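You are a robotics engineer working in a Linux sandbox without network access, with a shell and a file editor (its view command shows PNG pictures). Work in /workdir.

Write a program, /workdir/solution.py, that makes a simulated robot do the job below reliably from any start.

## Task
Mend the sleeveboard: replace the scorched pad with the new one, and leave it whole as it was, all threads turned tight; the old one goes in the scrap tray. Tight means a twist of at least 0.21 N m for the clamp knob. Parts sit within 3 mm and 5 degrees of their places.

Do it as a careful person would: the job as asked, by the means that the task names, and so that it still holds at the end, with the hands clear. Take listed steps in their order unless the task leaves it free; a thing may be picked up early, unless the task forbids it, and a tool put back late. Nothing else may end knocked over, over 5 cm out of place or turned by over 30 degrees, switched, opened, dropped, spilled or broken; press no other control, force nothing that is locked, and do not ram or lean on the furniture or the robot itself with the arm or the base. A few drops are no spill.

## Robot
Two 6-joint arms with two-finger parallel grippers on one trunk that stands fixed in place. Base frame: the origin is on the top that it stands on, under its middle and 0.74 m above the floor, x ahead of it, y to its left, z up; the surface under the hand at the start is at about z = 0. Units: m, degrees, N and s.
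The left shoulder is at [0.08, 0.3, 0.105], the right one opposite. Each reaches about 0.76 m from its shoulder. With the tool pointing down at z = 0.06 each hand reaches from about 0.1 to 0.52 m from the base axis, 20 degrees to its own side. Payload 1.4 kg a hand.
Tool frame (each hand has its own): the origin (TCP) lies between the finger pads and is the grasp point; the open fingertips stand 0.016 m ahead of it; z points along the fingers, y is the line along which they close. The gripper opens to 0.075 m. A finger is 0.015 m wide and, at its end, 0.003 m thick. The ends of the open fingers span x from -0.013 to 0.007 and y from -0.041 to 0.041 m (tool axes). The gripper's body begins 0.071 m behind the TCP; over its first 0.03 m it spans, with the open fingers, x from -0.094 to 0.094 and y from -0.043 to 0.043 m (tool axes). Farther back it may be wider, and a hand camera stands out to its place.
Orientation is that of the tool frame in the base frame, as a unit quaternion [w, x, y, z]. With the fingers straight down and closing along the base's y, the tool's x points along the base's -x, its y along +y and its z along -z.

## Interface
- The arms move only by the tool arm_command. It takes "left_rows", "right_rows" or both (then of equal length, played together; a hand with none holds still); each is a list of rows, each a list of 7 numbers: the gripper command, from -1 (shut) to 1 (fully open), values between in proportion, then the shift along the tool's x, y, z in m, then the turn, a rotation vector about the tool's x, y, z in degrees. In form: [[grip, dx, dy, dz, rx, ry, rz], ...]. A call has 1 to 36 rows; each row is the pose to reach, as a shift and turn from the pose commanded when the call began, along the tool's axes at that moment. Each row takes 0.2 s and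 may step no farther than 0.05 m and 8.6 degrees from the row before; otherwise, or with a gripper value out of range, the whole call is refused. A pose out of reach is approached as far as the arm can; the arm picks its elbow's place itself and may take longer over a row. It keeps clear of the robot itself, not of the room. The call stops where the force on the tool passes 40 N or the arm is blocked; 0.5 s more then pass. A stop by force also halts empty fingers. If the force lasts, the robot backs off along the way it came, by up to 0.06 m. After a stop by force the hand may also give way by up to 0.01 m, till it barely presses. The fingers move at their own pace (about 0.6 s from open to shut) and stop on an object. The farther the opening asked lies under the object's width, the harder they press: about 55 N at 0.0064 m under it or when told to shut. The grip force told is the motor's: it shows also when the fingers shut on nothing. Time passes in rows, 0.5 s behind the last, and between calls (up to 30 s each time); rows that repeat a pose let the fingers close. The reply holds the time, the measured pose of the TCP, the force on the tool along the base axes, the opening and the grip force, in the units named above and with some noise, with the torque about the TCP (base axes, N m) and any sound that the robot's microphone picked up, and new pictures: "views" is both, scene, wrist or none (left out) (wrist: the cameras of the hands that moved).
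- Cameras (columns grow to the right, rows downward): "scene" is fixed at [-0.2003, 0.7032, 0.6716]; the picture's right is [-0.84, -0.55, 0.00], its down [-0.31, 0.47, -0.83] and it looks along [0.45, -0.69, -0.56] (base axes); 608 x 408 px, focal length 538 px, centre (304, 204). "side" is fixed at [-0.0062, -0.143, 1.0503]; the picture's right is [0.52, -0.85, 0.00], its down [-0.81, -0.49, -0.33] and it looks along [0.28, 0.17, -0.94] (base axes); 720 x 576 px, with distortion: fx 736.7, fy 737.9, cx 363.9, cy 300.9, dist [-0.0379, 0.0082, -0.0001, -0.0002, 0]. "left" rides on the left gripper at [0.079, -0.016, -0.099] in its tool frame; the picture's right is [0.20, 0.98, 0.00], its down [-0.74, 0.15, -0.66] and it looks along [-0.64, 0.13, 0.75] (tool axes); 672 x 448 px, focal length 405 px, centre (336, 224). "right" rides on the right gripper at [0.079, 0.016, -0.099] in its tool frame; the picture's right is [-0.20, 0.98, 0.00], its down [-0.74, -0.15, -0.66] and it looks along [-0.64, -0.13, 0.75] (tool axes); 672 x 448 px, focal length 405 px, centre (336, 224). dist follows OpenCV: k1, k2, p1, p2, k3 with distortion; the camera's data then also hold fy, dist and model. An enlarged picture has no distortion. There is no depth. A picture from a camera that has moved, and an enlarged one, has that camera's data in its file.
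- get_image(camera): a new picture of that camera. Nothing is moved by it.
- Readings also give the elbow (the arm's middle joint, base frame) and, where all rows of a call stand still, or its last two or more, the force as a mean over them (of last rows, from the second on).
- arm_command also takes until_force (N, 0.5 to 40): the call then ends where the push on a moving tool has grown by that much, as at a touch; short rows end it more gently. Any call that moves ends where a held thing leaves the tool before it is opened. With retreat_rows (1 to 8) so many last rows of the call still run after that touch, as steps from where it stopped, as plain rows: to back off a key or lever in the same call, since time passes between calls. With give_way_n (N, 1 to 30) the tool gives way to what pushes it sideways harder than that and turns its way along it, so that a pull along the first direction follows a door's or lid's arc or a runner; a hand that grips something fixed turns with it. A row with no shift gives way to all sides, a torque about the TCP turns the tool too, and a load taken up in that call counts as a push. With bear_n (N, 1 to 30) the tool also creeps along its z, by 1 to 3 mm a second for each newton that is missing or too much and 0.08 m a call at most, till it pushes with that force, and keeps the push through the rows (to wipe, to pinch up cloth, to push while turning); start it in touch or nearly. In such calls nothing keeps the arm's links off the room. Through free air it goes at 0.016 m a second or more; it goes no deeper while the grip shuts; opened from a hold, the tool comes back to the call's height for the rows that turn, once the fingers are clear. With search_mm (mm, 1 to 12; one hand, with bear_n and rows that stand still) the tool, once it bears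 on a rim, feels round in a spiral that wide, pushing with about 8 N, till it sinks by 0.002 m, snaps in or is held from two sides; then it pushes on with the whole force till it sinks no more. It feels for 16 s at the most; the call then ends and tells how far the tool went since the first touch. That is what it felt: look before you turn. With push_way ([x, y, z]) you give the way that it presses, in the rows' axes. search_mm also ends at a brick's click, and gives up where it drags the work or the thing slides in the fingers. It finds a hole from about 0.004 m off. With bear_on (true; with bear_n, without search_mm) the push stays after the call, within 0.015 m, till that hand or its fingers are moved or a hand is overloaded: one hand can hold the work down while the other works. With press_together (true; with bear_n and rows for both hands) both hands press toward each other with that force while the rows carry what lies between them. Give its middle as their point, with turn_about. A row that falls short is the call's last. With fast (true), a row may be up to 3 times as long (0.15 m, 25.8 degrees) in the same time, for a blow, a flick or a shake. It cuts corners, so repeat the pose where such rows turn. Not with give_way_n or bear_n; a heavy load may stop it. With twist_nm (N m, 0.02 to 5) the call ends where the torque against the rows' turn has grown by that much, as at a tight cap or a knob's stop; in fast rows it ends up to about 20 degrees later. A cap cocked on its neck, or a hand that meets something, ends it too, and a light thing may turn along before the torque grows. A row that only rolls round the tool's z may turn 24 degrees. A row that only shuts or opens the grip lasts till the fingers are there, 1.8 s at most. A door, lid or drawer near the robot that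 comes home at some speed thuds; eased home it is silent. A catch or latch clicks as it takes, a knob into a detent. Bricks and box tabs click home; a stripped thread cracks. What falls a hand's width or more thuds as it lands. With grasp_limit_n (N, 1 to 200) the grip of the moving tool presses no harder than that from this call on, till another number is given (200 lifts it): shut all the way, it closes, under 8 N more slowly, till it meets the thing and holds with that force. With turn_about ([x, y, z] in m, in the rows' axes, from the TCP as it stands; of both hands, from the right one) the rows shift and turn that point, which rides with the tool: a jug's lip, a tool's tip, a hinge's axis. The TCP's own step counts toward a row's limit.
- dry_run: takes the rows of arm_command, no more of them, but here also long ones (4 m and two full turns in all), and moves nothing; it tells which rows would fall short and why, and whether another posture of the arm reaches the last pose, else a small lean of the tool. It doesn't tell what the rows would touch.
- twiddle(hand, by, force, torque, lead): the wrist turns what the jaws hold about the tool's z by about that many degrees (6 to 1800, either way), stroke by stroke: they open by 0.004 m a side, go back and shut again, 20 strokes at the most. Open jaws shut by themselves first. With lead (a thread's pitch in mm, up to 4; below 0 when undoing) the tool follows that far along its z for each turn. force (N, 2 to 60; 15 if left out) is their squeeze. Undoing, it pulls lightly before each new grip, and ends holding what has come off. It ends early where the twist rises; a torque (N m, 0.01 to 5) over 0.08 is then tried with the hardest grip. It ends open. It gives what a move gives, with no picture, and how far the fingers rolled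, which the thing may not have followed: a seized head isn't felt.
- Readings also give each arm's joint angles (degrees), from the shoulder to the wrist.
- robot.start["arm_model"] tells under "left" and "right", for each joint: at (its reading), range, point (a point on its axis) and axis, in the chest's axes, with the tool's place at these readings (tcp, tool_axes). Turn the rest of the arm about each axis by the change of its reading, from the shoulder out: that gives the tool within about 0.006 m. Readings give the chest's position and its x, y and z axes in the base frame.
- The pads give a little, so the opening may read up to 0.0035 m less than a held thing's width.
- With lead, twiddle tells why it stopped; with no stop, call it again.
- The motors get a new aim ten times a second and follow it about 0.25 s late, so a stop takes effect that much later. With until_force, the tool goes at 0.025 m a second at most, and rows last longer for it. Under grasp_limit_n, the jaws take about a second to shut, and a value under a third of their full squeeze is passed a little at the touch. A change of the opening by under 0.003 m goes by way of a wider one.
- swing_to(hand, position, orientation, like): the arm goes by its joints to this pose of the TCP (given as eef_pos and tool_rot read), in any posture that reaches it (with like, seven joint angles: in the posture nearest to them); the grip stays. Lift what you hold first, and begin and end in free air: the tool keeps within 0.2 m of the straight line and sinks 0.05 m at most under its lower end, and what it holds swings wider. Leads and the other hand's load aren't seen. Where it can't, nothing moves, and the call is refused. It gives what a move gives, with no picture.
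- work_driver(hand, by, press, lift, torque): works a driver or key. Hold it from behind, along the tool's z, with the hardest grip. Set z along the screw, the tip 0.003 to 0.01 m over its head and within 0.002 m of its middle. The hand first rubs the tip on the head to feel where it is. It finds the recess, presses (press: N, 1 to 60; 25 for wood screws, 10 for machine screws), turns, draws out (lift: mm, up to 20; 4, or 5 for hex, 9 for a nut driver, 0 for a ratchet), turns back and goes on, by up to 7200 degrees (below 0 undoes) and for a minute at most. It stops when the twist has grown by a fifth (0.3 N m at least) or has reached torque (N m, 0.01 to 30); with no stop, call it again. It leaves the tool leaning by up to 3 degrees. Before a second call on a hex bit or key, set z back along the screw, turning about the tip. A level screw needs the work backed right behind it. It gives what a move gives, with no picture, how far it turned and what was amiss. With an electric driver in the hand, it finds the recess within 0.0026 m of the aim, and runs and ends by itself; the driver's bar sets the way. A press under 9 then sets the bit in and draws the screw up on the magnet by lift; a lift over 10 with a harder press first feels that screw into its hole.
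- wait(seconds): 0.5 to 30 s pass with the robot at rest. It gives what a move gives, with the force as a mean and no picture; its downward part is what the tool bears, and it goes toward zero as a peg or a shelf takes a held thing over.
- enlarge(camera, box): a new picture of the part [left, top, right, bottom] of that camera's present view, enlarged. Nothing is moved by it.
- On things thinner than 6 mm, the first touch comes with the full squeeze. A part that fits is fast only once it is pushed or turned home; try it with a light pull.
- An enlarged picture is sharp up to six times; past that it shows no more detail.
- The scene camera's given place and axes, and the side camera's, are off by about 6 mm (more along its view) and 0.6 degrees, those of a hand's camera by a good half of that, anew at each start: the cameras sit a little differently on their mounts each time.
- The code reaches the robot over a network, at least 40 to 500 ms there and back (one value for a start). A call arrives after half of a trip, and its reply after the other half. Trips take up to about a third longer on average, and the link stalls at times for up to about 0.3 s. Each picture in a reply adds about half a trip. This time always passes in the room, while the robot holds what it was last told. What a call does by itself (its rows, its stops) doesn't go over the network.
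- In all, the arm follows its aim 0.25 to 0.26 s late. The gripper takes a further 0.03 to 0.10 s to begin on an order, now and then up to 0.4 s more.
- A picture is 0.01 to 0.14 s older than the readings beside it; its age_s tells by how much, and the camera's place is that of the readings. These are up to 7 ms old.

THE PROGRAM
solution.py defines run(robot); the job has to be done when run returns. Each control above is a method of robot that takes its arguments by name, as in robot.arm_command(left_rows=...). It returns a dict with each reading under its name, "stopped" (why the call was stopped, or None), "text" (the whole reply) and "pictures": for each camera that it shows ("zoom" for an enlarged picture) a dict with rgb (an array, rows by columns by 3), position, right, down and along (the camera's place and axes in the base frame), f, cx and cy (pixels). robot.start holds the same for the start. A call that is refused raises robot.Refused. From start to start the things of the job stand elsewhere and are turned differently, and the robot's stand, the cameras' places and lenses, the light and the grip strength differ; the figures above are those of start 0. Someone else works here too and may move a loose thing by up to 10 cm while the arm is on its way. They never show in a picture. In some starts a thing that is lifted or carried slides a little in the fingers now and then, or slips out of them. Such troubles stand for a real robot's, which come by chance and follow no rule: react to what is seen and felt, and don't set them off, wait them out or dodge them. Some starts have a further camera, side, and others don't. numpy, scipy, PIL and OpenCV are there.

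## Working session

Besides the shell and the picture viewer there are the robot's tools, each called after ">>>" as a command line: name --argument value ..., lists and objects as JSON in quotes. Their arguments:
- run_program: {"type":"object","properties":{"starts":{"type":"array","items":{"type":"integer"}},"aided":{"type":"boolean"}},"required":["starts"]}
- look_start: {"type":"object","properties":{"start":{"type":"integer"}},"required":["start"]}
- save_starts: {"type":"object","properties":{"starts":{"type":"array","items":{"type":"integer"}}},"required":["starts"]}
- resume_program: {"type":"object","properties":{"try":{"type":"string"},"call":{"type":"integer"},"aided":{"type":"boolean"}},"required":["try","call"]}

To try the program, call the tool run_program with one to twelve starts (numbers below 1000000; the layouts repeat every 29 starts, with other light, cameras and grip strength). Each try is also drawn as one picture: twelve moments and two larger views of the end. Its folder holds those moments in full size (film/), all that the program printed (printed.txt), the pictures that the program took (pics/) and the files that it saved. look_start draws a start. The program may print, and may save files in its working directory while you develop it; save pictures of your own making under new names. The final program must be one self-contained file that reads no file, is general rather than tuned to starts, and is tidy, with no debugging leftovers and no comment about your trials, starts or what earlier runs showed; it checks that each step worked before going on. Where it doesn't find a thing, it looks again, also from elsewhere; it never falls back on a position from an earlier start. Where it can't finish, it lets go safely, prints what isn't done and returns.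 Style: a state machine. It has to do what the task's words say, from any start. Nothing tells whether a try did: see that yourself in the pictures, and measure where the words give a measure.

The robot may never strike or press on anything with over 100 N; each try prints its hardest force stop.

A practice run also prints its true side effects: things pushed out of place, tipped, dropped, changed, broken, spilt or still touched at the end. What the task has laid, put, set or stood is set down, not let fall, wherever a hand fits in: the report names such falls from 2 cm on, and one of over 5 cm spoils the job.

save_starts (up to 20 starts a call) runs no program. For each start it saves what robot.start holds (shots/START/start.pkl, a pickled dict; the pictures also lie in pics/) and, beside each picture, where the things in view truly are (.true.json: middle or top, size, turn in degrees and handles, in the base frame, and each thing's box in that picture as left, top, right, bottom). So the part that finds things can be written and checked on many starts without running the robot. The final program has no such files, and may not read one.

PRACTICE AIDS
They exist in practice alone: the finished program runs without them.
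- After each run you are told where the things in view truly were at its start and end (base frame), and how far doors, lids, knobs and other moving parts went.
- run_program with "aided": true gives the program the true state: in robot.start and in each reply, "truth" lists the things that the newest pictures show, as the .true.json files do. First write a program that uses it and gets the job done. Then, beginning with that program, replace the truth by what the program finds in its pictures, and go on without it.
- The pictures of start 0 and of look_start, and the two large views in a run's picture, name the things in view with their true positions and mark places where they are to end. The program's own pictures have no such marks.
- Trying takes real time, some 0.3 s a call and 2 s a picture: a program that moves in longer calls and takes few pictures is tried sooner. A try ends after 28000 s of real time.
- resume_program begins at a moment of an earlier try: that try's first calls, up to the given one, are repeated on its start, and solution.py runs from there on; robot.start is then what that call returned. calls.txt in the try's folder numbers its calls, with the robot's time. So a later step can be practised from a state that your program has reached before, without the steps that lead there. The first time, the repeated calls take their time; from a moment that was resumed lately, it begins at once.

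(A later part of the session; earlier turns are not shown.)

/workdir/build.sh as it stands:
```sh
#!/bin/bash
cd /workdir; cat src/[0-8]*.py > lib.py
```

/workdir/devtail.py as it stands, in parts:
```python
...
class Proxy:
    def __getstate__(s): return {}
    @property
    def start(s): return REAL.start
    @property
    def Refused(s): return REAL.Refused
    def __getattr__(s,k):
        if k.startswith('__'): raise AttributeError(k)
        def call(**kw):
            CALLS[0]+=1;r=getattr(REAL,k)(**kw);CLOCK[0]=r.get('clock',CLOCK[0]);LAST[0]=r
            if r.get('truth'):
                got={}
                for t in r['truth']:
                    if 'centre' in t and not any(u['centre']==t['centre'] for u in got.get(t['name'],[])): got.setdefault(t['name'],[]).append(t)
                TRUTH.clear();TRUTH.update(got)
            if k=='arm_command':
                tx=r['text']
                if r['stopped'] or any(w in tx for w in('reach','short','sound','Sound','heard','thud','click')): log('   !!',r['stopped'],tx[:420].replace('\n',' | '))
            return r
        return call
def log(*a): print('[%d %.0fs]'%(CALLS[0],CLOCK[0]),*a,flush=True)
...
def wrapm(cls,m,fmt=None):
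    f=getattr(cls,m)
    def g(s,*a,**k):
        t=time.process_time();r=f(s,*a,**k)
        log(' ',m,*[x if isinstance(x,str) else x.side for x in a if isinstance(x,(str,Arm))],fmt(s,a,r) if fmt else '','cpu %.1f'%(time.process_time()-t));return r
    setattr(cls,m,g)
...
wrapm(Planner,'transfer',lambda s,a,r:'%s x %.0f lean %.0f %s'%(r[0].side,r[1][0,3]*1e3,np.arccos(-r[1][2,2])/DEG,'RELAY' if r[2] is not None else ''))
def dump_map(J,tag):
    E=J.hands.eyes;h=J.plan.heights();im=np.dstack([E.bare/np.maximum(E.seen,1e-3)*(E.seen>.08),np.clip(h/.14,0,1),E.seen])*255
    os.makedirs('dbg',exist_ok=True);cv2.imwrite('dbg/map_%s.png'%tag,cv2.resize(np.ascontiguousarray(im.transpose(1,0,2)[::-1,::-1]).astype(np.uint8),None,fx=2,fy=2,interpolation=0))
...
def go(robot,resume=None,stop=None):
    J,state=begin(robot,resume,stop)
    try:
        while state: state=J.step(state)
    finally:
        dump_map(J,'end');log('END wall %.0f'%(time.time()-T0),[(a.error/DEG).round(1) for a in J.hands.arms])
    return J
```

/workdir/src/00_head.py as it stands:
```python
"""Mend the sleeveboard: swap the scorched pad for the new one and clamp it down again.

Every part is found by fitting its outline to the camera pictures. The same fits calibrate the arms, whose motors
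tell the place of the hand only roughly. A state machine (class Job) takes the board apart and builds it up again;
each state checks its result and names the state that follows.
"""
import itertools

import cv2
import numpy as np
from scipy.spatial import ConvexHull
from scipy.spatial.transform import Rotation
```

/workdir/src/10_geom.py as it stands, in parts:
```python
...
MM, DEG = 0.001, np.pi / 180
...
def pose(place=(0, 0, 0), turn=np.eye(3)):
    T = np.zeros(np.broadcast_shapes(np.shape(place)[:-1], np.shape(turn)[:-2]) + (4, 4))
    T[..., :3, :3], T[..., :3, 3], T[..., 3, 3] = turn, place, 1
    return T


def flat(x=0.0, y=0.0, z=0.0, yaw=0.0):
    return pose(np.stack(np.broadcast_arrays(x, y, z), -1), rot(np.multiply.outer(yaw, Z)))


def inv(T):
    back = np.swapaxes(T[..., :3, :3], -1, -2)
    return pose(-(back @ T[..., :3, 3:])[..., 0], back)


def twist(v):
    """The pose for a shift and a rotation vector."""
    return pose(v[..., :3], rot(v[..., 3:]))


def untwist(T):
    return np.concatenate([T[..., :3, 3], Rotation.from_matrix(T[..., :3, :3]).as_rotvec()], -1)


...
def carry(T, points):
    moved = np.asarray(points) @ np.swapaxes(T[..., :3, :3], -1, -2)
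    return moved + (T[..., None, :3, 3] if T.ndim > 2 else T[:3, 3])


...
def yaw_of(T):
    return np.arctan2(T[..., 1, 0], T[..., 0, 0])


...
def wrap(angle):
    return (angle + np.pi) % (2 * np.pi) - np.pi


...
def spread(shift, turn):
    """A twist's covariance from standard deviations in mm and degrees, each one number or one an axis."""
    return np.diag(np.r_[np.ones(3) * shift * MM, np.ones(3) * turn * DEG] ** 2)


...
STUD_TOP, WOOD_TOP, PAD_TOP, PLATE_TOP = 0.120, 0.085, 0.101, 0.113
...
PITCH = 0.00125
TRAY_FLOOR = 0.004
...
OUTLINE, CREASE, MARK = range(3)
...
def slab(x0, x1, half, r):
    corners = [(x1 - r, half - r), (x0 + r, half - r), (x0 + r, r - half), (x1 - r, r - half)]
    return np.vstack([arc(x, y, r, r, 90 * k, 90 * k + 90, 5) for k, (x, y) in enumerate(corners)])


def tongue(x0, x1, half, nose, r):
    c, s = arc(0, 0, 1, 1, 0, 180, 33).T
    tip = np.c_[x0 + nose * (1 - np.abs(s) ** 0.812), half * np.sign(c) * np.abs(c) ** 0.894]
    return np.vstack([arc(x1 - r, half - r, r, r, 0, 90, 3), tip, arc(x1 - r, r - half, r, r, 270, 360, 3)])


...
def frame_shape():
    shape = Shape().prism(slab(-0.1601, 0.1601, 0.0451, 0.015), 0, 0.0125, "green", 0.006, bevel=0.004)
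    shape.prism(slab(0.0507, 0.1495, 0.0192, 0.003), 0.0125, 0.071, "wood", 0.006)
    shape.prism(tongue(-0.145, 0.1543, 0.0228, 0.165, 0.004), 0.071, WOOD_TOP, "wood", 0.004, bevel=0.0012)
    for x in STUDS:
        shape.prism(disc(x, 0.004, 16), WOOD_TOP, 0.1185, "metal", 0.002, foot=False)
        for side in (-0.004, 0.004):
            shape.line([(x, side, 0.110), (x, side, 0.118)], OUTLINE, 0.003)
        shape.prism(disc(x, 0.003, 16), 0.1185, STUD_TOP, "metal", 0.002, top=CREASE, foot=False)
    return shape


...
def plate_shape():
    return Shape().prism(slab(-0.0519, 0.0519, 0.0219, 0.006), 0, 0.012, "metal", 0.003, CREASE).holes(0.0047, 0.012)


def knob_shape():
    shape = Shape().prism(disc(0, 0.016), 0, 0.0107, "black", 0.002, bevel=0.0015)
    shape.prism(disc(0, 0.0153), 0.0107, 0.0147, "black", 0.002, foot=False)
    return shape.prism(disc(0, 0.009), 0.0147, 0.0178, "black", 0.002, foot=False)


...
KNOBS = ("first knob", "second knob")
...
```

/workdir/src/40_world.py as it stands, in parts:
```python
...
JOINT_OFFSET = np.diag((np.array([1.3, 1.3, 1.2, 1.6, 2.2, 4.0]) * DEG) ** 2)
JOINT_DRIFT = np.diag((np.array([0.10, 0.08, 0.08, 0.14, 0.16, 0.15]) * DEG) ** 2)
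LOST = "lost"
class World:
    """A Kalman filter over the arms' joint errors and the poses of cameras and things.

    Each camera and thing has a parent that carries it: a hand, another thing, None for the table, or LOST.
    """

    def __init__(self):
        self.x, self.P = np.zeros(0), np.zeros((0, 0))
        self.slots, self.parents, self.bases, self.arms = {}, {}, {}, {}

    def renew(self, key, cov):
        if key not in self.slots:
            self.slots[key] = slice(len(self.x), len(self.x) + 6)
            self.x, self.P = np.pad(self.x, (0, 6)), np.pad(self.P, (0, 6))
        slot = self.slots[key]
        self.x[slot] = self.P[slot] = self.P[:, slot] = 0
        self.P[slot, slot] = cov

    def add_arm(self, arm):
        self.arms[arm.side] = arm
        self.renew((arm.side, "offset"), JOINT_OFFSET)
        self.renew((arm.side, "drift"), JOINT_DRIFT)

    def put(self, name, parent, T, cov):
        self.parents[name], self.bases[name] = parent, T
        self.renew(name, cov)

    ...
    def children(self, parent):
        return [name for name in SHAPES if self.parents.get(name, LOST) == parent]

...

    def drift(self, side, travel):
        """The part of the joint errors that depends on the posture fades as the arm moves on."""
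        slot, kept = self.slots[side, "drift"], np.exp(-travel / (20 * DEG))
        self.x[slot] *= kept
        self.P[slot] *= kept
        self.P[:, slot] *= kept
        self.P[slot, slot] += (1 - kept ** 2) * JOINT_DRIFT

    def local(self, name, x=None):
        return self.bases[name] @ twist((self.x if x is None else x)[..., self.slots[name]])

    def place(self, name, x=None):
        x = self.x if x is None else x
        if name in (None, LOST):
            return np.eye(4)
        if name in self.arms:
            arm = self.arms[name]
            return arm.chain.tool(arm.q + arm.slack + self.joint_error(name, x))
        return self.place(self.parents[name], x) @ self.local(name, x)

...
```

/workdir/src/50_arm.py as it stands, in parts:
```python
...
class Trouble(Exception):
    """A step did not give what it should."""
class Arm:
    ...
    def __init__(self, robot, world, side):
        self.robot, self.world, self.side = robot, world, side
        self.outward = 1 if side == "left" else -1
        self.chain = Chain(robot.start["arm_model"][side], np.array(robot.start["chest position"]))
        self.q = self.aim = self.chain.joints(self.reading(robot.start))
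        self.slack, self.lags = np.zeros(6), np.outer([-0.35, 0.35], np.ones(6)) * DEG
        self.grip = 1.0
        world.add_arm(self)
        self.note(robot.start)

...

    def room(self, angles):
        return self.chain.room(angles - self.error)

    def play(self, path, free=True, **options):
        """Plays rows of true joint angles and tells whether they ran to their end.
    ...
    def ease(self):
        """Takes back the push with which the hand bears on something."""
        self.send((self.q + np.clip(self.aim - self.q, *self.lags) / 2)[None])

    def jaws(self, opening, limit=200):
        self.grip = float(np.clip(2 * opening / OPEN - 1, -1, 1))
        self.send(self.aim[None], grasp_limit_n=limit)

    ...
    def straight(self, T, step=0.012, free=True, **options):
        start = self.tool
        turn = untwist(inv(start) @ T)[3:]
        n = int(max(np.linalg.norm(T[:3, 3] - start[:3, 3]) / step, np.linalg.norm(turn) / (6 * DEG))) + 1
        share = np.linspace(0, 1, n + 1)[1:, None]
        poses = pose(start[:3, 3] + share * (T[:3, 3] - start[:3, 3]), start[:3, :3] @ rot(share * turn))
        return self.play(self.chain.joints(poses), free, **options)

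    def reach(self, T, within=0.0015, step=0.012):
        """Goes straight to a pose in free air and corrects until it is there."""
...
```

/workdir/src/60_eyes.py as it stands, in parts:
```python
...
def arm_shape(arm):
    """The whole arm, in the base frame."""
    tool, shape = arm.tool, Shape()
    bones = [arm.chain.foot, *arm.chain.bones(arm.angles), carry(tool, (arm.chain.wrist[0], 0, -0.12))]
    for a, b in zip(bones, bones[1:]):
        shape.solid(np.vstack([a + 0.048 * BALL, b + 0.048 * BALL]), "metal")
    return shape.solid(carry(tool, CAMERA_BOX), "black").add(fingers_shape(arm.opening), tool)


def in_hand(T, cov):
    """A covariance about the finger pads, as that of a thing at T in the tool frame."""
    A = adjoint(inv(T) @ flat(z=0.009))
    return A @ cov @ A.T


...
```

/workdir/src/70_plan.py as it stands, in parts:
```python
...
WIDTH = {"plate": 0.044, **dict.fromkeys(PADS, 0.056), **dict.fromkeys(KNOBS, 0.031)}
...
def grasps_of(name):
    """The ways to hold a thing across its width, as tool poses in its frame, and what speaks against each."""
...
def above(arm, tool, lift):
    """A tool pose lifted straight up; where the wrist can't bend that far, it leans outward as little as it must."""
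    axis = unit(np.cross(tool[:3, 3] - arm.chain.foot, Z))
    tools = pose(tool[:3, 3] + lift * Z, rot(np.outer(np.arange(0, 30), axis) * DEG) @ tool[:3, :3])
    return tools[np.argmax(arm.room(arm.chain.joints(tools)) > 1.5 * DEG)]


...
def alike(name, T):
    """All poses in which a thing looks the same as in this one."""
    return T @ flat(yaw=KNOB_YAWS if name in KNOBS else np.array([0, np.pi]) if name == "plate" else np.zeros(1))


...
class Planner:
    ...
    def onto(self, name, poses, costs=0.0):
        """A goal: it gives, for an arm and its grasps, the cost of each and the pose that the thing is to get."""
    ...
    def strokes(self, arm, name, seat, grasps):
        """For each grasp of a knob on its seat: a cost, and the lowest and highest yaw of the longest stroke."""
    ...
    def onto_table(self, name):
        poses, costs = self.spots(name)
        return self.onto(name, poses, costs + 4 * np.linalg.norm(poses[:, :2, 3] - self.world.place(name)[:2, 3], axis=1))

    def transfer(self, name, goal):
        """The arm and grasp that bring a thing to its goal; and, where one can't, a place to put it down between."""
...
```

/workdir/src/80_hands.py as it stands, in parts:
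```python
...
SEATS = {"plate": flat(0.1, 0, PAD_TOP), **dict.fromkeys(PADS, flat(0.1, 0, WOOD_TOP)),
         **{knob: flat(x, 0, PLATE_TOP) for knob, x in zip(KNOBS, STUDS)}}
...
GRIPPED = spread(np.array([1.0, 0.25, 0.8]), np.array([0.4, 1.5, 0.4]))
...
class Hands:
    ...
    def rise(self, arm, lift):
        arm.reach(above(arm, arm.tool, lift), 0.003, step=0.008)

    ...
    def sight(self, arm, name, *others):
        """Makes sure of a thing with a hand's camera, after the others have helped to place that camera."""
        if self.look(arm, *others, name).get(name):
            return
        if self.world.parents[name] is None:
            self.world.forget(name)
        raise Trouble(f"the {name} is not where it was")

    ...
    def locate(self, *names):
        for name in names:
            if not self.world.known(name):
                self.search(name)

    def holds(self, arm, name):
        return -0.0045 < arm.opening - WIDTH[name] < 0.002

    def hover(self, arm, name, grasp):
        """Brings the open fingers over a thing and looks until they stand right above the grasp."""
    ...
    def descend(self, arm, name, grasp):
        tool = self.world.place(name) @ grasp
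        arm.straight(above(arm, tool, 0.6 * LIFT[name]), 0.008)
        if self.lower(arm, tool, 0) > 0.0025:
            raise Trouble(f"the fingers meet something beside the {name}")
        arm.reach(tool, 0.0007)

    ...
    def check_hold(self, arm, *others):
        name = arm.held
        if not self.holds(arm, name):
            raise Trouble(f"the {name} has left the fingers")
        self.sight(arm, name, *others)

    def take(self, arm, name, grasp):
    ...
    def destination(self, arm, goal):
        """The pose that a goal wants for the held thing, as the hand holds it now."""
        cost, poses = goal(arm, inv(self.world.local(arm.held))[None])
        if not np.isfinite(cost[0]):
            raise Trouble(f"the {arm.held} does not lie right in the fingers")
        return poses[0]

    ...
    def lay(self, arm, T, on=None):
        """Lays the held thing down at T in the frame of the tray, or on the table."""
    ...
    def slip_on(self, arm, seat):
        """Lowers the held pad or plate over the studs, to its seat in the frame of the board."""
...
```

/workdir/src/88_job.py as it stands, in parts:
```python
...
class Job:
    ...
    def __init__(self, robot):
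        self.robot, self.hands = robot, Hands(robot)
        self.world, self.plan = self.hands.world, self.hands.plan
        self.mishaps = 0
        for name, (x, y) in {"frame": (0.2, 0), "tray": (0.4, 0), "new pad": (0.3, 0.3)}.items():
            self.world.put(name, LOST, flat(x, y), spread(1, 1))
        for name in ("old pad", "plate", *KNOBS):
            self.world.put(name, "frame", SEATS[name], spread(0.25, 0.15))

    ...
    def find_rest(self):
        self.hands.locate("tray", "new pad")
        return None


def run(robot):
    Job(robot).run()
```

```bash
cd /workdir && python3 - <<'EOF'
def sub(f,a,b,n=1):
    s=open(f).read(); assert a in s,(f,a); open(f,'w').write(s.replace(a,b,n))
g='src/10_geom.py'
sub(g,'0, 0.0105, "green", 0.006, bevel=0.0013)','0, 0.0125, "green", 0.006, bevel=0.004)')
sub(g,'slab(0.051, 0.1497, 0.0192, 0.003), 0.0105,','slab(0.0507, 0.1495, 0.0192, 0.003), 0.0125,')
sub(g,'tongue(-0.145, 0.1545, 0.023, 0.165, 0.004), 0.071, WOOD_TOP, "wood", 0.004, bevel=0.0015)','tongue(-0.145, 0.1543, 0.0228, 0.165, 0.004), 0.071, WOOD_TOP, "wood", 0.004, bevel=0.0012)')
EOF
./build.sh; OMP_NUM_THREADS=1 python3 t18.py 1e6; sed -i "s/^  for ex in(\[\],\['yaw'\].*/  for ex in([],['yaw','pitch','roll','xyz'],['yaw','pitch','roll','xyz','base'],['yaw','pitch','roll','xyz','sc']):/" t17.py; OMP_NUM_THREADS=1 python3 t17.py x13
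```

```text
runs/013_start14 30 rms px 0.559 [ 1.47  0.   -0.   -0.   -0.    2.32]
runs/013_start2 25 rms px 0.524 [-0.33  0.   -0.    0.    0.   -0.76]
runs/013_start5 27 rms px 0.510 [ 1.25  0.   -0.    0.    0.    1.55]
runs/013_start9 29 rms px 0.581 [ 1.4   0.   -0.   -0.   -0.    2.13]
        ['top', 'foot', 'half', 'x+', 'x-', 'bevel']
base    [ 1.23  0.   -0.   -0.    0.    1.79]
pillar  [ 0.    0.    0.08  0.01 -0.23  0.  ]
wood    [-1.01  0.54 -0.26 -0.43  2.09 -0.71]
pad     [-0.   -0.    0.   -0.   -0.   -0.16]
plate   [ 0.    0.   -0.   -0.    0.    0.46]
knob    [-0.08  0.18 -0.07  0.   -0.03 -0.3 ]
runs/x13_start14 30
                                604 [0.77 0.48 0.78 0.42 0.27 0.14] [] 
   yaw+pitch+roll+xyz           201 [0.5  0.32 0.73 0.23 0.17 0.11] [-0.9  -1.1  -0.27  2.5   2.93 -4.8 ] [-0.5  1.5 -0.6  1.4  0.2  0.4  0.7  0.5  0.2 -1.   0.  -4.5]
   yaw+pitch+roll+xyz+base      172 [0.43 0.29 0.49 0.22 0.13 0.11] [-0.71 -0.94 -0.07  1.83  2.84 -4.1 ] 
   yaw+pitch+roll+xyz+sc        189 [0.67 0.36 0.8  0.22 0.17 0.11] [-0.93 -1.09 -0.26  2.65  3.02 -4.65  0.01] 
runs/x13_start2 25
                                654 [0.5  0.67 0.63 0.26 0.16 0.22] [] 
   yaw+pitch+roll+xyz           233 [0.36 0.46 0.45 0.21 0.13 0.12] [-0.72 -1.15 -0.13  8.92 -1.16 -8.15] [-0.2  1.   0.4  2.8  2.4  4.1 -0.2  0.9 -0.4  1.6 -2.6  0.5]
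   yaw+pitch+roll+xyz+base      171 [0.32 0.4  0.34 0.17 0.1  0.1 ] [-0.71 -1.11 -0.14  8.99 -1.   -4.01] 
   yaw+pitch+roll+xyz+sc        222 [0.35 0.48 0.45 0.21 0.13 0.12] [-0.72 -1.16 -0.19  9.04 -1.33 -7.64  0.01] 
runs/x13_start5 27
                                513 [0.56 0.48 0.77 0.27 0.19 0.12] [] 
   yaw+pitch+roll+xyz           168 [0.44 0.41 0.45 0.18 0.11 0.08] [-0.73 -0.85 -0.12  8.12 -1.08 -7.  ] [-1.6  0.6  0.4  3.  -1.1 -0.1  0.9  0.6 -0.6  1.  -0.3  1.8]
   yaw+pitch+roll+xyz+base      118 [0.33 0.35 0.31 0.16 0.09 0.08] [-0.43 -0.85 -0.01  7.25 -0.48 -5.87] 
   yaw+pitch+roll+xyz+sc        158 [0.42 0.41 0.35 0.18 0.11 0.08] [-0.73 -0.85 -0.13  8.25 -1.26 -6.74  0.01] 
runs/x13_start9 29
                               1650 [1.36 1.04 1.3  0.51 0.32 0.17] [] 
   yaw+pitch+roll+xyz           356 [0.78 0.61 0.71 0.23 0.2  0.12] [ 3.39 -1.15  0.02 -3.15 -3.33 -1.58] [ 2.3  1.   0.2 -5.  -0.9  4.5 -3.   0.8  1.5  1.5  1.2  1.2]
   yaw+pitch+roll+xyz+base      196 [0.48 0.47 0.68 0.18 0.16 0.12] [ 2.88 -1.02 -0.07 -2.61 -3.03 -2.44] 
   yaw+pitch+roll+xyz+sc        350 [0.78 0.61 0.78 0.23 0.2  0.12] [ 3.38 -1.13  0.02 -3.08 -3.34 -1.35  0.01] 
```

```bash
cd /workdir && python3 - <<'EOF'
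import re
def sub(f,a,b,n=1):
    s=open(f).read(); assert a in s,(f,a); open(f,'w').write(s.replace(a,b) if n==0 else s.replace(a,b,n))
g='src/10_geom.py'
sub(g,'0, 0.0125, "green", 0.006, bevel=0.004)','0, 0.013, "green", 0.006, bevel=0.0048)')
sub(g,'0.003), 0.0125, 0.071,','0.003), 0.013, 0.0713,')
sub(g,'tongue(-0.145, 0.1543, 0.0228, 0.165, 0.004), 0.071,','tongue(-0.1435, 0.1541, 0.0227, 0.165, 0.004), 0.0713,')
sub(g,'"metal", 0.003, CREASE).holes','"metal", 0.003, CREASE, 0.0004).holes')
sub(g,'"black", 0.002, bevel=0.0015)','"black", 0.002, bevel=0.0012)')
w='src/40_world.py'
sub(w,'np.array([0.10, 0.08, 0.08, 0.14, 0.16, 0.15])','np.array([0.12, 0.1, 0.1, 0.18, 0.2, 0.18])')
sub(w,'''self.arms = {}, {}, {}, {}
''','''self.arms = {}, {}, {}, {}
        self.renew("trunk", spread(6, np.array([0.5, 1.2, 2])))
''')
sub(w,'''        self.renew((arm.side, "offset")''','''        self.renew((arm.side, "foot"), spread(3, 0.35))
        self.renew((arm.side, "offset")''')
sub(w,'''    def drift(self''','''    def stand(self, side, x):
        """Takes poses from where an arm's model has its foot to where that truly stands."""
        foot = pose(self.arms[side].chain.foot)
        return twist(x[..., self.slots["trunk"]]) @ foot @ twist(x[..., self.slots[side, "foot"]]) @ inv(foot)

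    def drift(self''')
sub(w,"return arm.chain.tool(arm.q","return self.stand(name, x) @ arm.chain.tool(arm.q")
sub(w,"over the arms' joint errors","over the errors of the arms' feet and joints,")
a='src/50_arm.py'
sub(a,'''    def room(self, angles):''','''    @property
    def stand(self):
        return self.world.stand(self.side, self.world.x)

    def joints(self, T):
        return self.chain.joints(inv(self.stand) @ T)

    def tool_at(self, angles):
        return self.stand @ self.chain.tool(angles)

    def bones(self, angles):
        return carry(self.stand, self.chain.bones(angles))

    def room(self, angles):''')
sub(a,"self.play(self.chain.joints(poses)","self.play(self.joints(poses)")
for f in('src/60_eyes.py','src/70_plan.py','src/80_hands.py','t14.py'):
    s=open(f).read();s=s.replace('.chain.joints(','.joints(').replace('.chain.tool(','.tool_at(').replace('.chain.bones(','.bones(');open(f,'w').write(s)
EOF
cat > src/85_knobs.py <<'EOF'


# ---------------------------------------------------------------- turning a knob

FREE_RISE = STUD_TOP - PLATE_TOP
TURN_GRIP = 30
TURNED = spread(np.array([0.1, 0.1, 0.5]), np.array([0.05, 0.05, 0]))


class Winder:
    """Turns a knob on its stud, stroke by stroke. Rise is the knob's height over its seat."""

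    def __init__(self, hands, arm, name, grasp):
        self.hands, self.world, self.arm, self.name, self.grasp = hands, hands.world, arm, name, grasp
        cost, self.low, self.high = hands.plan.strokes(arm, name, self.world.place("frame") @ SEATS[name], grasp[None])[:, 0]
        if not np.isfinite(cost):
            raise Trouble(f"the {arm.side} hand has no room to turn the {name}")
        self.rise = 0.0

    def tool(self, yaw, rise):
        return self.world.place("frame") @ SEATS[self.name] @ flat(z=rise, yaw=yaw) @ self.grasp

    def yaw(self):
        yaw, middle = yaw_of(inv(self.world.place("frame")) @ self.arm.tool @ inv(self.grasp)), (self.low + self.high) / 2
        return middle + wrap(yaw - middle)

    def swing(self, to, step, pitch=0.0, **options):
        """Carries the hand round the stud; tells whether it got there."""
        start = self.yaw()
        yaws = np.linspace(start, to, int(abs(to - start) / step) + 2)[1:]
        rises = np.clip(self.rise + (yaws - start) / (2 * np.pi) * pitch, 0, FREE_RISE)
        done = self.arm.play(self.arm.joints(self.tool(yaws, rises)), not pitch, fast=bool(step > 8 * DEG), **options)
        self.rise = np.clip(self.rise + (self.yaw() - start) / (2 * np.pi) * pitch, 0, FREE_RISE)
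        return done

    def shut(self):
        self.arm.jaws(0, TURN_GRIP)
        if not self.hands.holds(self.arm, self.name):
            raise Trouble(f"the fingers did not close on the {self.name}")

    def open(self):
        self.arm.ease()
        self.arm.jaws(WIDTH[self.name] + 0.016)
        self.world.put(self.name, "frame", SEATS[self.name] @ flat(z=self.rise), TURNED + spread(0.01, 0.01))

    def measure(self):
        """Looks at the board, and at how high the knob stands."""
        self.hands.sight(self.arm, self.name, "frame")
        self.rise = max(0.0, self.world.local(self.name)[2, 3] - PLATE_TOP)

    def begin(self, yaw):
        """Puts the open fingers round the knob."""
        self.world.put(self.name, "frame", pose(self.world.local(self.name)[:3, 3]), TURNED + spread(0.1, 0.01))
        self.hands.hover(self.arm, self.name, flat(yaw=yaw) @ self.grasp)
        self.hands.descend(self.arm, self.name, flat(yaw=yaw) @ self.grasp)
        self.measure()

    def back_to(self, yaw):
        if not self.swing(yaw, 20 * DEG):
            raise Trouble(f"the open hand was stopped at the {self.name}: {self.arm.stopped}")
        self.measure()
        self.arm.reach(self.tool(yaw, self.rise), 0.0008)

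    def comes_off(self):
        """Pulls lightly at the knob, and lifts it off if it follows."""
        arm, start = self.arm, self.arm.tool
        for lift in (0.0045, 0.009):
            arm.straight(above(arm, start, lift), 0.003, free=False)
            if arm.tool[2, 3] - start[2, 3] < lift - 0.002:
                arm.straight(start, 0.003, free=False)
                return False
        return True

    def undo(self):
        self.begin(self.low)
        for _ in range(int(4000 * DEG / (self.high - self.low))):
            self.shut()
            if not self.swing(self.high, 14 * DEG, PITCH):
                raise Trouble(f"the {self.name} does not turn: {self.arm.stopped}")
            if self.rise > FREE_RISE - 0.0008 and self.comes_off():
                T = inv(self.grasp)
                self.world.put(self.name, self.arm.side, T, in_hand(T, GRIPPED))
                self.arm.jaws(0)
                self.hands.rise(self.arm, 0.018)
                return self.hands.check_hold(self.arm, "frame")
            self.open()
            self.back_to(self.low)
        raise Trouble(f"the {self.name} does not come off")
EOF
python3 - <<'EOF'
def sub(f,a,b,n=1):
    s=open(f).read(); assert a in s,(f,a); open(f,'w').write(s.replace(a,b,n))
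j='/workdir/src/88_job.py'
sub(j,'''        self.hands.locate("tray", "new pad")
        return None
''','''        self.hands.locate("tray", "new pad")
        return self.choose

    def choose(self):
        """The next step, from where the parts are."""
        on_board = self.world.children("frame")
        if "old pad" in on_board:
            for knob in KNOBS:
                if knob in on_board:
                    return partial(self.undo_knob, knob)
            if "plate" in on_board:
                return self.remove_plate
        if not self.scrapped:
            return self.scrap_pad
        for part in ("new pad", "plate"):
            if part not in on_board:
                return partial(self.fit_part, part)
        for knob in KNOBS:
            if knob not in on_board:
                return partial(self.fit_knob, knob)
        return None

    def winder(self, knob):
        """A winder with the arm and the grasp that turn this knob best."""
        grasps, against = grasps_of(knob)
        seat = self.world.place("frame") @ SEATS[knob]
        costs = np.array([self.plan.strokes(arm, knob, seat, grasps)[0] + against for arm in self.hands.arms])
        a, k = np.unravel_index(costs.argmin(), costs.shape)
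        return Winder(self.hands, self.hands.arms[a], knob, grasps[k])

    def put_aside(self, arm):
        self.hands.lay(arm, self.hands.destination(arm, self.plan.onto_table(arm.held)))

    def fetch(self, name, goal):
        """Takes a thing in the hand that can bring it to its goal, and gives that arm; if need be, both hands take part."""
        for _ in range(3):
            self.hands.locate(name)
            arm, grasp, between = self.plan.transfer(name, goal)
            self.hands.take(arm, name, grasp)
            if between is None:
                return arm
            self.hands.lay(arm, between)
        raise Trouble(f"the {name} does not get within reach of its place")

    def undo_knob(self, knob):
        winder = self.winder(knob)
        winder.undo()
        self.put_aside(winder.arm)
        return self.choose

    def remove_plate(self):
        self.put_aside(self.fetch("plate", self.plan.onto_table("plate")))
        return self.choose

    def scrap_pad(self):
        self.hands.locate("tray")
        tray = self.world.place("tray")
        goal = self.plan.onto("old pad", tray @ IN_TRAY)
        arm = self.fetch("old pad", goal)
        self.hands.lay(arm, inv(tray) @ self.hands.destination(arm, goal), "tray")
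        self.scrapped = True
        return self.choose

    def fit_part(self, name):
        goal = self.plan.onto(name, alike(name, self.world.place("frame") @ SEATS[name]))
        arm = self.fetch(name, goal)
        turn = yaw_of(inv(self.world.place("frame")) @ self.hands.destination(arm, goal))
        self.hands.slip_on(arm, SEATS[name] @ flat(yaw=np.pi * round(turn / np.pi)))
        return self.choose

    def fit_knob(self, knob):
        return None
''')
sub(j,"self.mishaps = 0","self.mishaps, self.scrapped = 0, False")
sub(j,"the job\n\nclass Job","the job\n\nIN_TRAY = flat(z=TRAY_FLOOR, yaw=np.array([0, np.pi])) @ flat(0.0975)\n\n\nclass Job")
sub('/workdir/src/00_head.py','import itertools\n','import itertools\nfrom functools import partial\n')
sub('/workdir/devtail.py',"def dump_map","""wrapm(Winder,'swing',lambda s,a,r:'%s yaw %.0f (%.0f..%.0f) rise %.2f off %s F %s T %s'%(r,s.yaw()/DEG,s.low/DEG,s.high/DEG,s.rise*1e3,(untwist(inv(s.tool(s.yaw(),s.rise))@s.arm.tool)[:3]*1e3).round(1),s.arm.force,s.arm.torque))
wrapm(Winder,'measure',lambda s,a,r:'rise %.2f true %s'%(s.rise*1e3,[t['centre'][2] for t in TRUTH.get('clamp knob',[])]))
wrapm(Winder,'comes_off',lambda s,a,r:'%s F %s'%(r,s.arm.force))
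def dump_map""")
EOF
cat > solution.py <<'EOF'
import sys; sys.path.insert(0,'/workdir')
import devtail
def run(robot):
    try: devtail.go(robot)
    except Exception:
        import traceback;devtail.log(traceback.format_exc()[-700:])
    print('\n'*3000)
EOF
./build.sh; python3 -c "import devtail"
```

```text
(no output)
```

>>> run_program --starts '[2,9]' --aided true

```text
start 2: the program ran to its end; ended at 685 s after 449 calls; force stops 0; side effects: none; picture: runs/014_start2/film.png
truly, at the start (base frame, m): sleeveboard frame middle [0.17, 0.008, 0.06], turned -115.0 degrees; new pad middle [0.316, 0.298, 0.008], turned 17.0 degrees; clamp plate middle [0.128, -0.082, 0.107], turned -115.0 degrees; clamp knob middle [0.14, -0.055, 0.122], turned -115.0 degrees; clamp knob middle [0.115, -0.11, 0.122], turned -115.0 degrees; scorched pad middle [0.169, 0.006, 0.093], turned -115.0 degrees; scrap tray top [0.403, 0.009, 0.004], turned -78.0 degrees; insulating board middle [0.414, -0.434, 0.014], turned -90.0 degrees; mica sheet middle [0.336, -0.443, 0.014], turned -90.0 degrees; plate rest middle [0.373, -0.461, 0.006], turned -90.0 degrees; heating element middle [0.492, -0.443, 0.045], turned -90.0 degrees; pressure plate middle [0.258, -0.434, 0.021], turned -90.0 degrees; sleeveboard leaflet middle [0.633, 0.129, 0.133], turned -89.0 degrees; scrap tray middle [0.403, 0.009, 0.013], turned -78.0 degrees; brass thumb nut middle [0.4, -0.61, 0.017], turned -90.0 degrees; ceramic sleeve middle [0.456, -0.61, 0.03], turned -90.0 degrees
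truly, at the end (base frame, m): sleeveboard frame middle [0.17, 0.008, 0.06], turned -115.0 degrees; new pad middle [0.316, 0.298, 0.008], turned 17.0 degrees; clamp plate middle [0.376, -0.262, 0.006], turned 167.0 degrees; clamp knob middle [0.259, -0.118, 0.009], turned 171.0 degrees; clamp knob middle [0.244, -0.219, 0.009], turned -33.0 degrees; scorched pad middle [0.404, 0.011, 0.012], turned -79.0 degrees; scrap tray top [0.403, 0.009, 0.004], turned -78.0 degrees; scrap tray middle [0.403, 0.009, 0.013], turned -78.0 degrees; sleeveboard leaflet middle [0.633, 0.129, 0.133], turned -89.0 degrees; insulating board middle [0.414, -0.434, 0.014], turned -90.0 degrees; heating element middle [0.492, -0.443, 0.045], turned -90.0 degrees; mica sheet middle [0.336, -0.443, 0.014], turned -90.0 degrees; plate rest middle [0.373, -0.461, 0.006], turned -90.0 degrees; pressure plate middle [0.258, -0.434, 0.021], turned -90.0 degrees

start 9: the program ran to its end; ended at 575 s after 376 calls; force stops 0; side effects: sleeve pad old is still touched; picture: runs/014_start9/film.png
truly, at the start (base frame, m): sleeveboard frame middle [0.278, 0.007, 0.06], turned -96.0 degrees; new pad middle [0.224, 0.428, 0.008], turned -74.0 degrees; clamp plate middle [0.266, -0.093, 0.107], turned -96.0 degrees; clamp knob middle [0.27, -0.063, 0.122], turned -96.0 degrees; clamp knob middle [0.263, -0.123, 0.122], turned -96.0 degrees; scorched pad middle [0.277, 0.004, 0.093], turned -96.0 degrees; scrap tray top [0.427, 0.063, 0.004], turned -88.0 degrees; insulating board middle [0.414, -0.284, 0.014], turned -90.0 degrees; plate rest middle [0.373, -0.311, 0.006], turned -90.0 degrees; mica sheet middle [0.336, -0.293, 0.014], turned -90.0 degrees; heating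 element middle [0.492, -0.293, 0.045], turned -90.0 degrees; pressure plate middle [0.258, -0.284, 0.021], turned -90.0 degrees; brass thumb nut middle [0.4, -0.46, 0.017], turned -90.0 degrees; ceramic sleeve middle [0.456, -0.46, 0.03], turned -90.0 degrees; sleeveboard leaflet middle [0.618, 0.272, 0.133], turned -95.0 degrees; ceramic sleeve middle [0.456, -0.505, 0.03], turned -90.0 degrees
truly, at the end (base frame, m): sleeveboard frame middle [0.278, 0.006, 0.06], turned -96.0 degrees; new pad middle [0.224, 0.428, 0.008], turned -74.0 degrees; clamp plate middle [0.1, 0.092, 0.006], turned 160.0 degrees; clamp knob middle [0.157, -0.006, 0.009], turned -48.0 degrees; clamp knob middle [0.138, -0.108, 0.009], turned 4.0 degrees; scorched pad middle [0.426, 0.062, 0.033], turned -88.0 degrees; scrap tray middle [0.427, 0.063, 0.013], turned -88.0 degrees; insulating board middle [0.414, -0.284, 0.014], turned -90.0 degrees; heating element middle [0.492, -0.293, 0.045], turned -90.0 degrees; mica sheet middle [0.336, -0.293, 0.014], turned -90.0 degrees; plate rest middle [0.373, -0.311, 0.006], turned -90.0 degrees; pressure plate middle [0.258, -0.284, 0.021], turned -90.0 degrees; sleeveboard leaflet middle [0.618, 0.272, 0.133], turned -95.0 degrees; ceramic sleeve middle [0.456, -0.46, 0.03], turned -90.0 degrees; brass thumb nut middle [0.4, -0.46, 0.017], turned -90.0 degrees
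```

```bash
cd /workdir; grep -v '^$' runs/014_start2/printed.txt | cut -c1-165 | awk '/undo_knob/{c++} c==1' | sed -n '1,34p;70,110p'
```

```text
[82 170s] STATE undo_knob ('first knob',) wall 128
[83 172s]   jaws right 47.2 cpu 0.0
[84 176s]   travel left to [240. 426. 187.] off 1.4 cpu 0.0
[87 183s]   travel right to [130. -37. 159.] off 0.6 cpu 0.4
[89 184s]   track right frame True 0.90/289 0.90/288 moved 0.7mm 0.2deg err -11.1 19.5 -0.3 yaw 1.1 tilt 0.0/0 1.1s
[89 184s]   track right first knob True 0.86/58 moved 0.4mm 0.0deg err -9.3 18.5 -0.5 yaw 0.0 tilt 0.1/0 0.1s
[93 190s]   lower right left -0.2 side [ 0.1 -1.6] F [1.3 2.2 2.2] cpu 0.0
[96 192s]   track right frame True 0.89/362 0.89/363 moved 0.7mm 0.1deg err -11.1 19.5 -0.3 yaw 1.1 tilt 0.0/0 1.2s
[96 192s]   track right first knob True 0.86/59 moved 0.2mm 0.0deg err -9.3 18.6 -0.5 yaw 0.0 tilt 0.0/0 0.1s
[96 192s]   measure rise 0.00 true [0.122, 0.122] cpu 1.4
[97 195s]   jaws right 29.7 cpu 0.0
[98 198s]   swing True yaw 665 (510..665) rise 0.54 off [0.1 1.5 1.7] F [-1.7  5.5  1.5] T [-0.25 -0.1  -0.08] cpu 0.0
[100 200s]   jaws right 47.5 cpu 0.0
[101 203s]   swing True yaw 510 (510..665) rise 0.54 off [-2.2 -0.8 -0.4] F [-0.4  0.1 -0.4] T [0.06 0.04 0.06] cpu 0.0
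[103 204s]   track right frame True 0.90/301 0.90/301 moved 0.9mm 0.2deg err -11.1 19.6 -0.3 yaw 1.1 tilt 0.0/0 1.0s
[103 204s]   track right first knob True 0.85/59 moved 0.3mm 0.0deg err -9.3 18.6 0.1 yaw 0.0 tilt 0.0/0 0.1s
[103 204s]   measure rise 0.32 true [0.122, 0.122] cpu 1.2
[105 208s]   jaws right 30.9 cpu 0.0
[106 211s]   swing True yaw 665 (510..665) rise 0.85 off [-0.9  1.4  0.5] F [-1.1  4.   1.7] T [ 0.17 -0.06 -0.12] cpu 0.0
[108 213s]   jaws right 47.0 cpu 0.0
[109 215s]   swing True yaw 510 (510..665) rise 0.85 off [ 0.7 -1.2 -0.2] F [0.8 1.7 0.8] T [0.06 0.04 0.06] cpu 0.0
[111 216s]   track right frame True 0.89/307 0.89/306 moved 0.6mm 0.1deg err -11.1 19.6 -0.3 yaw 1.1 tilt 0.0/0 1.1s
[111 216s]   track right first knob True 0.82/59 moved 0.1mm 0.0deg err -9.3 18.5 -0.4 yaw 0.0 tilt 0.0/0 0.1s
[111 216s]   measure rise 0.84 true [0.123, 0.122] cpu 1.3
[114 221s]   jaws right 29.6 cpu 0.0
[115 224s]   swing True yaw 665 (510..665) rise 1.38 off [-0.8  1.   0.5] F [0.2 1.4 2. ] T [ 0.26  0.07 -0.07] cpu 0.0
[117 226s]   jaws right 47.8 cpu 0.0
[118 228s]   swing True yaw 510 (510..665) rise 1.38 off [-1.3  0.8 -0.2] F [1.1 4.  1.6] T [0.03 0.03 0.05] cpu 0.0
[120 230s]   track right frame True 0.90/297 0.90/297 moved 0.2mm 0.1deg err -11.1 19.5 -0.3 yaw 1.1 tilt 0.0/0 1.2s
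[120 230s]   track right first knob True 0.86/59 moved 0.1mm 0.0deg err -9.3 18.5 -0.8 yaw 0.0 tilt 0.0/0 0.1s
[120 230s]   measure rise 1.42 true [0.124, 0.122] cpu 1.5
[125 236s]   jaws right 30.8 cpu 0.0
[126 239s]   swing True yaw 665 (510..665) rise 1.96 off [-1.5  1.3  0.4] F [-1.8  2.1  2. ] T [-0.14 -0.12 -0.09] cpu 0.0
[128 241s]   jaws right 46.8 cpu 0.0
[178 314s]   swing True yaw 510 (510..665) rise 4.65 off [-0.7 -0.4  0.2] F [-0.4  2.   1.1] T [0.07 0.   0.06] cpu 0.0
[180 316s]   track right frame True 0.90/296 0.90/296 moved 0.2mm 0.1deg err -11.0 19.6 -0.3 yaw 1.1 tilt 0.0/0 0.9s
[180 316s]   track right first knob True 0.72/59 moved 0.1mm 0.0deg err -9.3 18.6 -0.6 yaw 0.0 tilt 0.0/0 0.1s
[180 316s]   measure rise 4.62 true [0.127, 0.122] cpu 1.1
[181 319s]   jaws right 29.4 cpu 0.0
[182 322s]   swing True yaw 665 (510..665) rise 5.16 off [-2.3  1.1  0.5] F [-0.4  1.4 -1.4] T [ 0.04  0.   -0.09] cpu 0.0
[184 324s]   jaws right 47.0 cpu 0.0
[185 326s]   swing True yaw 510 (510..665) rise 5.16 off [2.  0.3 0.4] F [0.2 2.9 1.7] T [ 0.   -0.04  0.07] cpu 0.0
[187 327s]   track right frame True 0.89/307 0.89/307 moved 0.4mm 0.0deg err -11.0 19.6 -0.3 yaw 1.1 tilt 0.0/0 1.1s
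[187 327s]   track right first knob True 0.79/59 moved 0.2mm 0.0deg err -9.3 18.6 0.0 yaw 0.0 tilt 0.0/0 0.1s
[187 327s]   measure rise 5.25 true [0.127, 0.122] cpu 1.3
[189 331s]   jaws right 30.9 cpu 0.0
[190 334s]   swing True yaw 665 (510..665) rise 5.78 off [-1.5  0.9 -0.5] F [-0.3 -0.1  0.2] T [ 0.02  0.04 -0.05] cpu 0.0
[192 336s]   jaws right 46.8 cpu 0.0
[193 338s]   swing True yaw 510 (510..665) rise 5.78 off [ 0.7 -2.   2.5] F [ 0.6  0.8 -0.6] T [0.05 0.03 0.09] cpu 0.0
[195 339s]   track right frame True 0.90/306 0.90/306 moved 0.3mm 0.1deg err -11.0 19.6 -0.3 yaw 1.1 tilt 0.0/0 0.9s
[195 339s]   track right first knob True 0.77/59 moved 0.1mm 0.0deg err -9.3 18.6 -0.4 yaw 0.0 tilt 0.0/0 0.1s
[195 339s]   measure rise 5.83 true [0.128, 0.122] cpu 1.1
[199 345s]   jaws right 29.2 cpu 0.0
[200 348s]   swing True yaw 665 (510..665) rise 6.37 off [-2.1  0.7 -0.7] F [-1.4  0.2 -0.3] T [ 0.03  0.08 -0.03] cpu 0.0
[202 350s]   comes_off True F [-0.1  0.2 -1.3] cpu 0.0
[203 352s]   jaws right 29.5 cpu 0.0
[206 354s]   track right frame True 0.88/292 0.88/291 moved 3.3mm 0.5deg err -11.0 19.5 -0.3 yaw 1.1 tilt 0.0/0 1.0s
[206 354s]   track right first knob True 0.91/39 0.92/39 moved 0.9mm 2.0deg err -10.7 18.7 -1.0 yaw 0.0 tilt 3.0/4 0.2s
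[208 362s]   travel right to [252. -96.  47.] off 1.3 cpu 0.1
[210 363s]   track right first knob True 0.97/39 0.98/39 moved 0.6mm 0.8deg err -7.6 22.1 -1.0 yaw 0.0 tilt 0.8/3 0.2s
[216 370s]   lower right left -0.7 side [-1.3 -0.8] F [-0.5 -0.6  9. ] cpu 0.0
[218 372s]   jaws right 47.1 cpu 0.0
[221 374s]   track right frame True 0.86/49 0.88/45 moved 4.4mm 0.7deg err -11.0 19.5 -0.2 yaw 1.1 tilt 0.1/0 0.2s
[221 374s]   track right first knob True 0.99/57 0.98/57 moved 4.2mm 0.2deg err -8.2 22.3 -1.0 yaw 0.0 tilt 0.0/0 0.2s
[221 374s] STATE choose wall 265
```

```bash
cd /workdir && grep -v '^$' runs/014_start2/printed.txt | cut -c1-165 | awk '/remove_plate/{c++} c==1'; grep -v '^$' runs/014_start9/printed.txt | cut -c1-165 | tail -22
```

```text
[373 585s] STATE remove_plate wall 403
[373 585s]   transfer plate right x 0 lean 0  cpu 0.4
[374 587s]   jaws right 63.2 cpu 0.0
[381 596s]   travel right to [120. -65. 154.] off 2.3 cpu 0.2
[383 597s]   track right frame True 0.94/373 0.94/372 moved 1.3mm 0.2deg err -9.4 18.8 0.3 yaw 1.2 tilt 0.1/0 1.3s
[383 597s]   track right plate True 0.94/146 moved 0.1mm 0.2deg err -7.9 17.3 0.4 yaw 1.2 tilt 0.1/0 0.1s
[388 604s]   lower right left -0.8 side [0.3 0.1] F [-0.4  0.   1.5] cpu 0.0
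[390 606s]   jaws right 43.2 cpu 0.0
[393 609s]   track right plate True 0.88/138 0.88/140 moved 0.4mm 0.5deg err -8.1 17.5 0.8 yaw 1.1 tilt 0.6/0 0.3s
[395 617s]   travel right to [ 374. -241.   52.] off 1.5 cpu 0.3
[397 618s]   track right plate True 0.38/135 0.92/140 moved 5.6mm 3.0deg err -2.9 21.9 1.9 yaw 0.9 tilt 2.9/3 0.3s
[405 627s]   lower right left 1.5 side [-0.9  0.2] F [ 2.3 -1.5  7.3] cpu 0.0
[407 629s]   jaws right 60.4 cpu 0.0
[410 632s]   track right plate True 0.93/150 0.93/150 moved 1.9mm 0.6deg err -3.9 21.2 0.2 yaw 1.0 tilt 0.1/0 0.3s
[410 632s] STATE choose wall 430
[410 632s] STATE scrap_pad wall 430
[410 632s]   transfer old pad right x -15 lean 0  cpu 0.0
[411 634s]   jaws right 75.2 cpu 0.0
[414 639s]   travel right to [127. -51. 153.] off 0.7 cpu 0.3
[416 640s]   track right frame True 0.95/245 0.95/246 moved 1.4mm 0.2deg err -9.0 18.7 0.3 yaw 1.2 tilt 0.1/0 1.1s
[416 640s]   track right old pad True 0.98/154 moved 0.1mm 0.0deg err -8.9 18.5 0.3 yaw 1.2 tilt 0.1/0 0.2s
[422 649s]   lower right left -1.4 side [0.4 0.5] F [-0.2 -0.3  1.8] cpu 0.0
[426 654s]   jaws right 55.3 cpu 0.0
[429 657s]   track right old pad True 0.96/129 0.96/129 moved 0.2mm 0.1deg err -10.0 18.6 -0.2 yaw 1.2 tilt 0.8/1 0.5s
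[432 667s]   travel right to [413. -48.  73.] off 0.8 cpu 0.3
[434 668s]   track right old pad True 0.98/129 0.98/129 moved 0.1mm 0.1deg err -9.0 22.1 1.3 yaw 0.6 tilt 0.2/0 0.3s
[436 670s]   track right tray True 0.97/60 1.00/61 moved 4.3mm 0.5deg err -8.7 21.8 0.5 yaw 0.7 tilt 0.0/0 0.4s
[443 679s]   lower right left 4.9 side [1.  3.6] F [ 2.  -0.3  2.9] cpu 0.0
[445 681s]   jaws right 72.3 cpu 0.0
[449 685s] END wall 460 [array([-0.3,  1.1,  0.6,  2.3,  1.9,  4.3]), array([ 0.1,  1. , -0.4,  1. , -2.9,  0.7])]
[449 685s]  line 1568, in step
    return state()
  File "/workdir/lib.py", line 1660, in scrap_pad
    self.hands.lay(arm, inv(tray) @ self.hands.destination(arm, goal), "tray")
    ~~~~~~~~~~~~~~^^^^^^^^^^^^^^^^^^^^^^^^^^^^^^^^^^^^^^^^^^^^^^^^^^^^^^^^^^^^
  File "/workdir/lib.py", line 1438, in lay
    self.let_go(arm, None, flat(*now[:2, 3], T[2, 3], yaw_of(now)), LAID)
    ~~~~~~~~~~~^^^^^^^^^^^^^^^^^^^^^^^^^^^^^^^^^^^^^^^^^^^^^^^^^^^^^^^^^^
  File "/workdir/lib.py", line 1423, in let_go
    self.sight(arm, name, "frame")
    ~~~~~~~~~~^^^^^^^^^^^^^^^^^^^^
  File "/workdir/lib.py", line 1313, in sight
    raise Trouble(f"the {name} is not where it was")
lib.Trouble: the old pad is not where it was
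[365 561s]   track right old pad True 0.92/122 0.92/122 moved 0.5mm 0.2deg err -5.1 14.4 0.6 yaw 0.3 tilt 1.0/1 0.4s
[367 566s]   travel right to [426. -19.  73.] off 1.5 cpu 0.2
[369 568s]   track right old pad True 0.99/122 0.99/123 moved 0.1mm 0.1deg err -5.7 18.0 2.3 yaw 0.8 tilt 0.3/0 0.3s
[371 569s]   track right tray True 1.00/47 1.00/47 moved 5.5mm 0.5deg err -5.7 15.7 0.2 yaw 0.6 tilt 0.1/0 0.4s
[376 575s]   lower right left 19.9 side [ 0.3 -0.2] F [-0.4 -0.9 -1.2] cpu 0.0
[376 575s] END wall 386 [array([ 2.2,  0.8, -0.6, -4.3, -0.7,  4.9]), array([-1.8,  0.7, -0.6,  3.2,  1.2,  1.8])]
[376 575s] py", line 4, in run
    try: devtail.go(robot)
         ~~~~~~~~~~^^^^^^^
  File "/workdir/devtail.py", line 84, in go
    while state: state=J.step(state)
                       ~~~~~~^^^^^^^
  File "/workdir/devtail.py", line 74, in step
    return _step(s,state)
  File "/workdir/lib.py", line 1568, in step
    return state()
  File "/workdir/lib.py", line 1660, in scrap_pad
    self.hands.lay(arm, inv(tray) @ self.hands.destination(arm, goal), "tray")
    ~~~~~~~~~~~~~~^^^^^^^^^^^^^^^^^^^^^^^^^^^^^^^^^^^^^^^^^^^^^^^^^^^^^^^^^^^^
  File "/workdir/lib.py", line 1436, in lay
    raise Trouble(f"something is in the way under the {name}")
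lib.Trouble: something is in the way under the old pad
```

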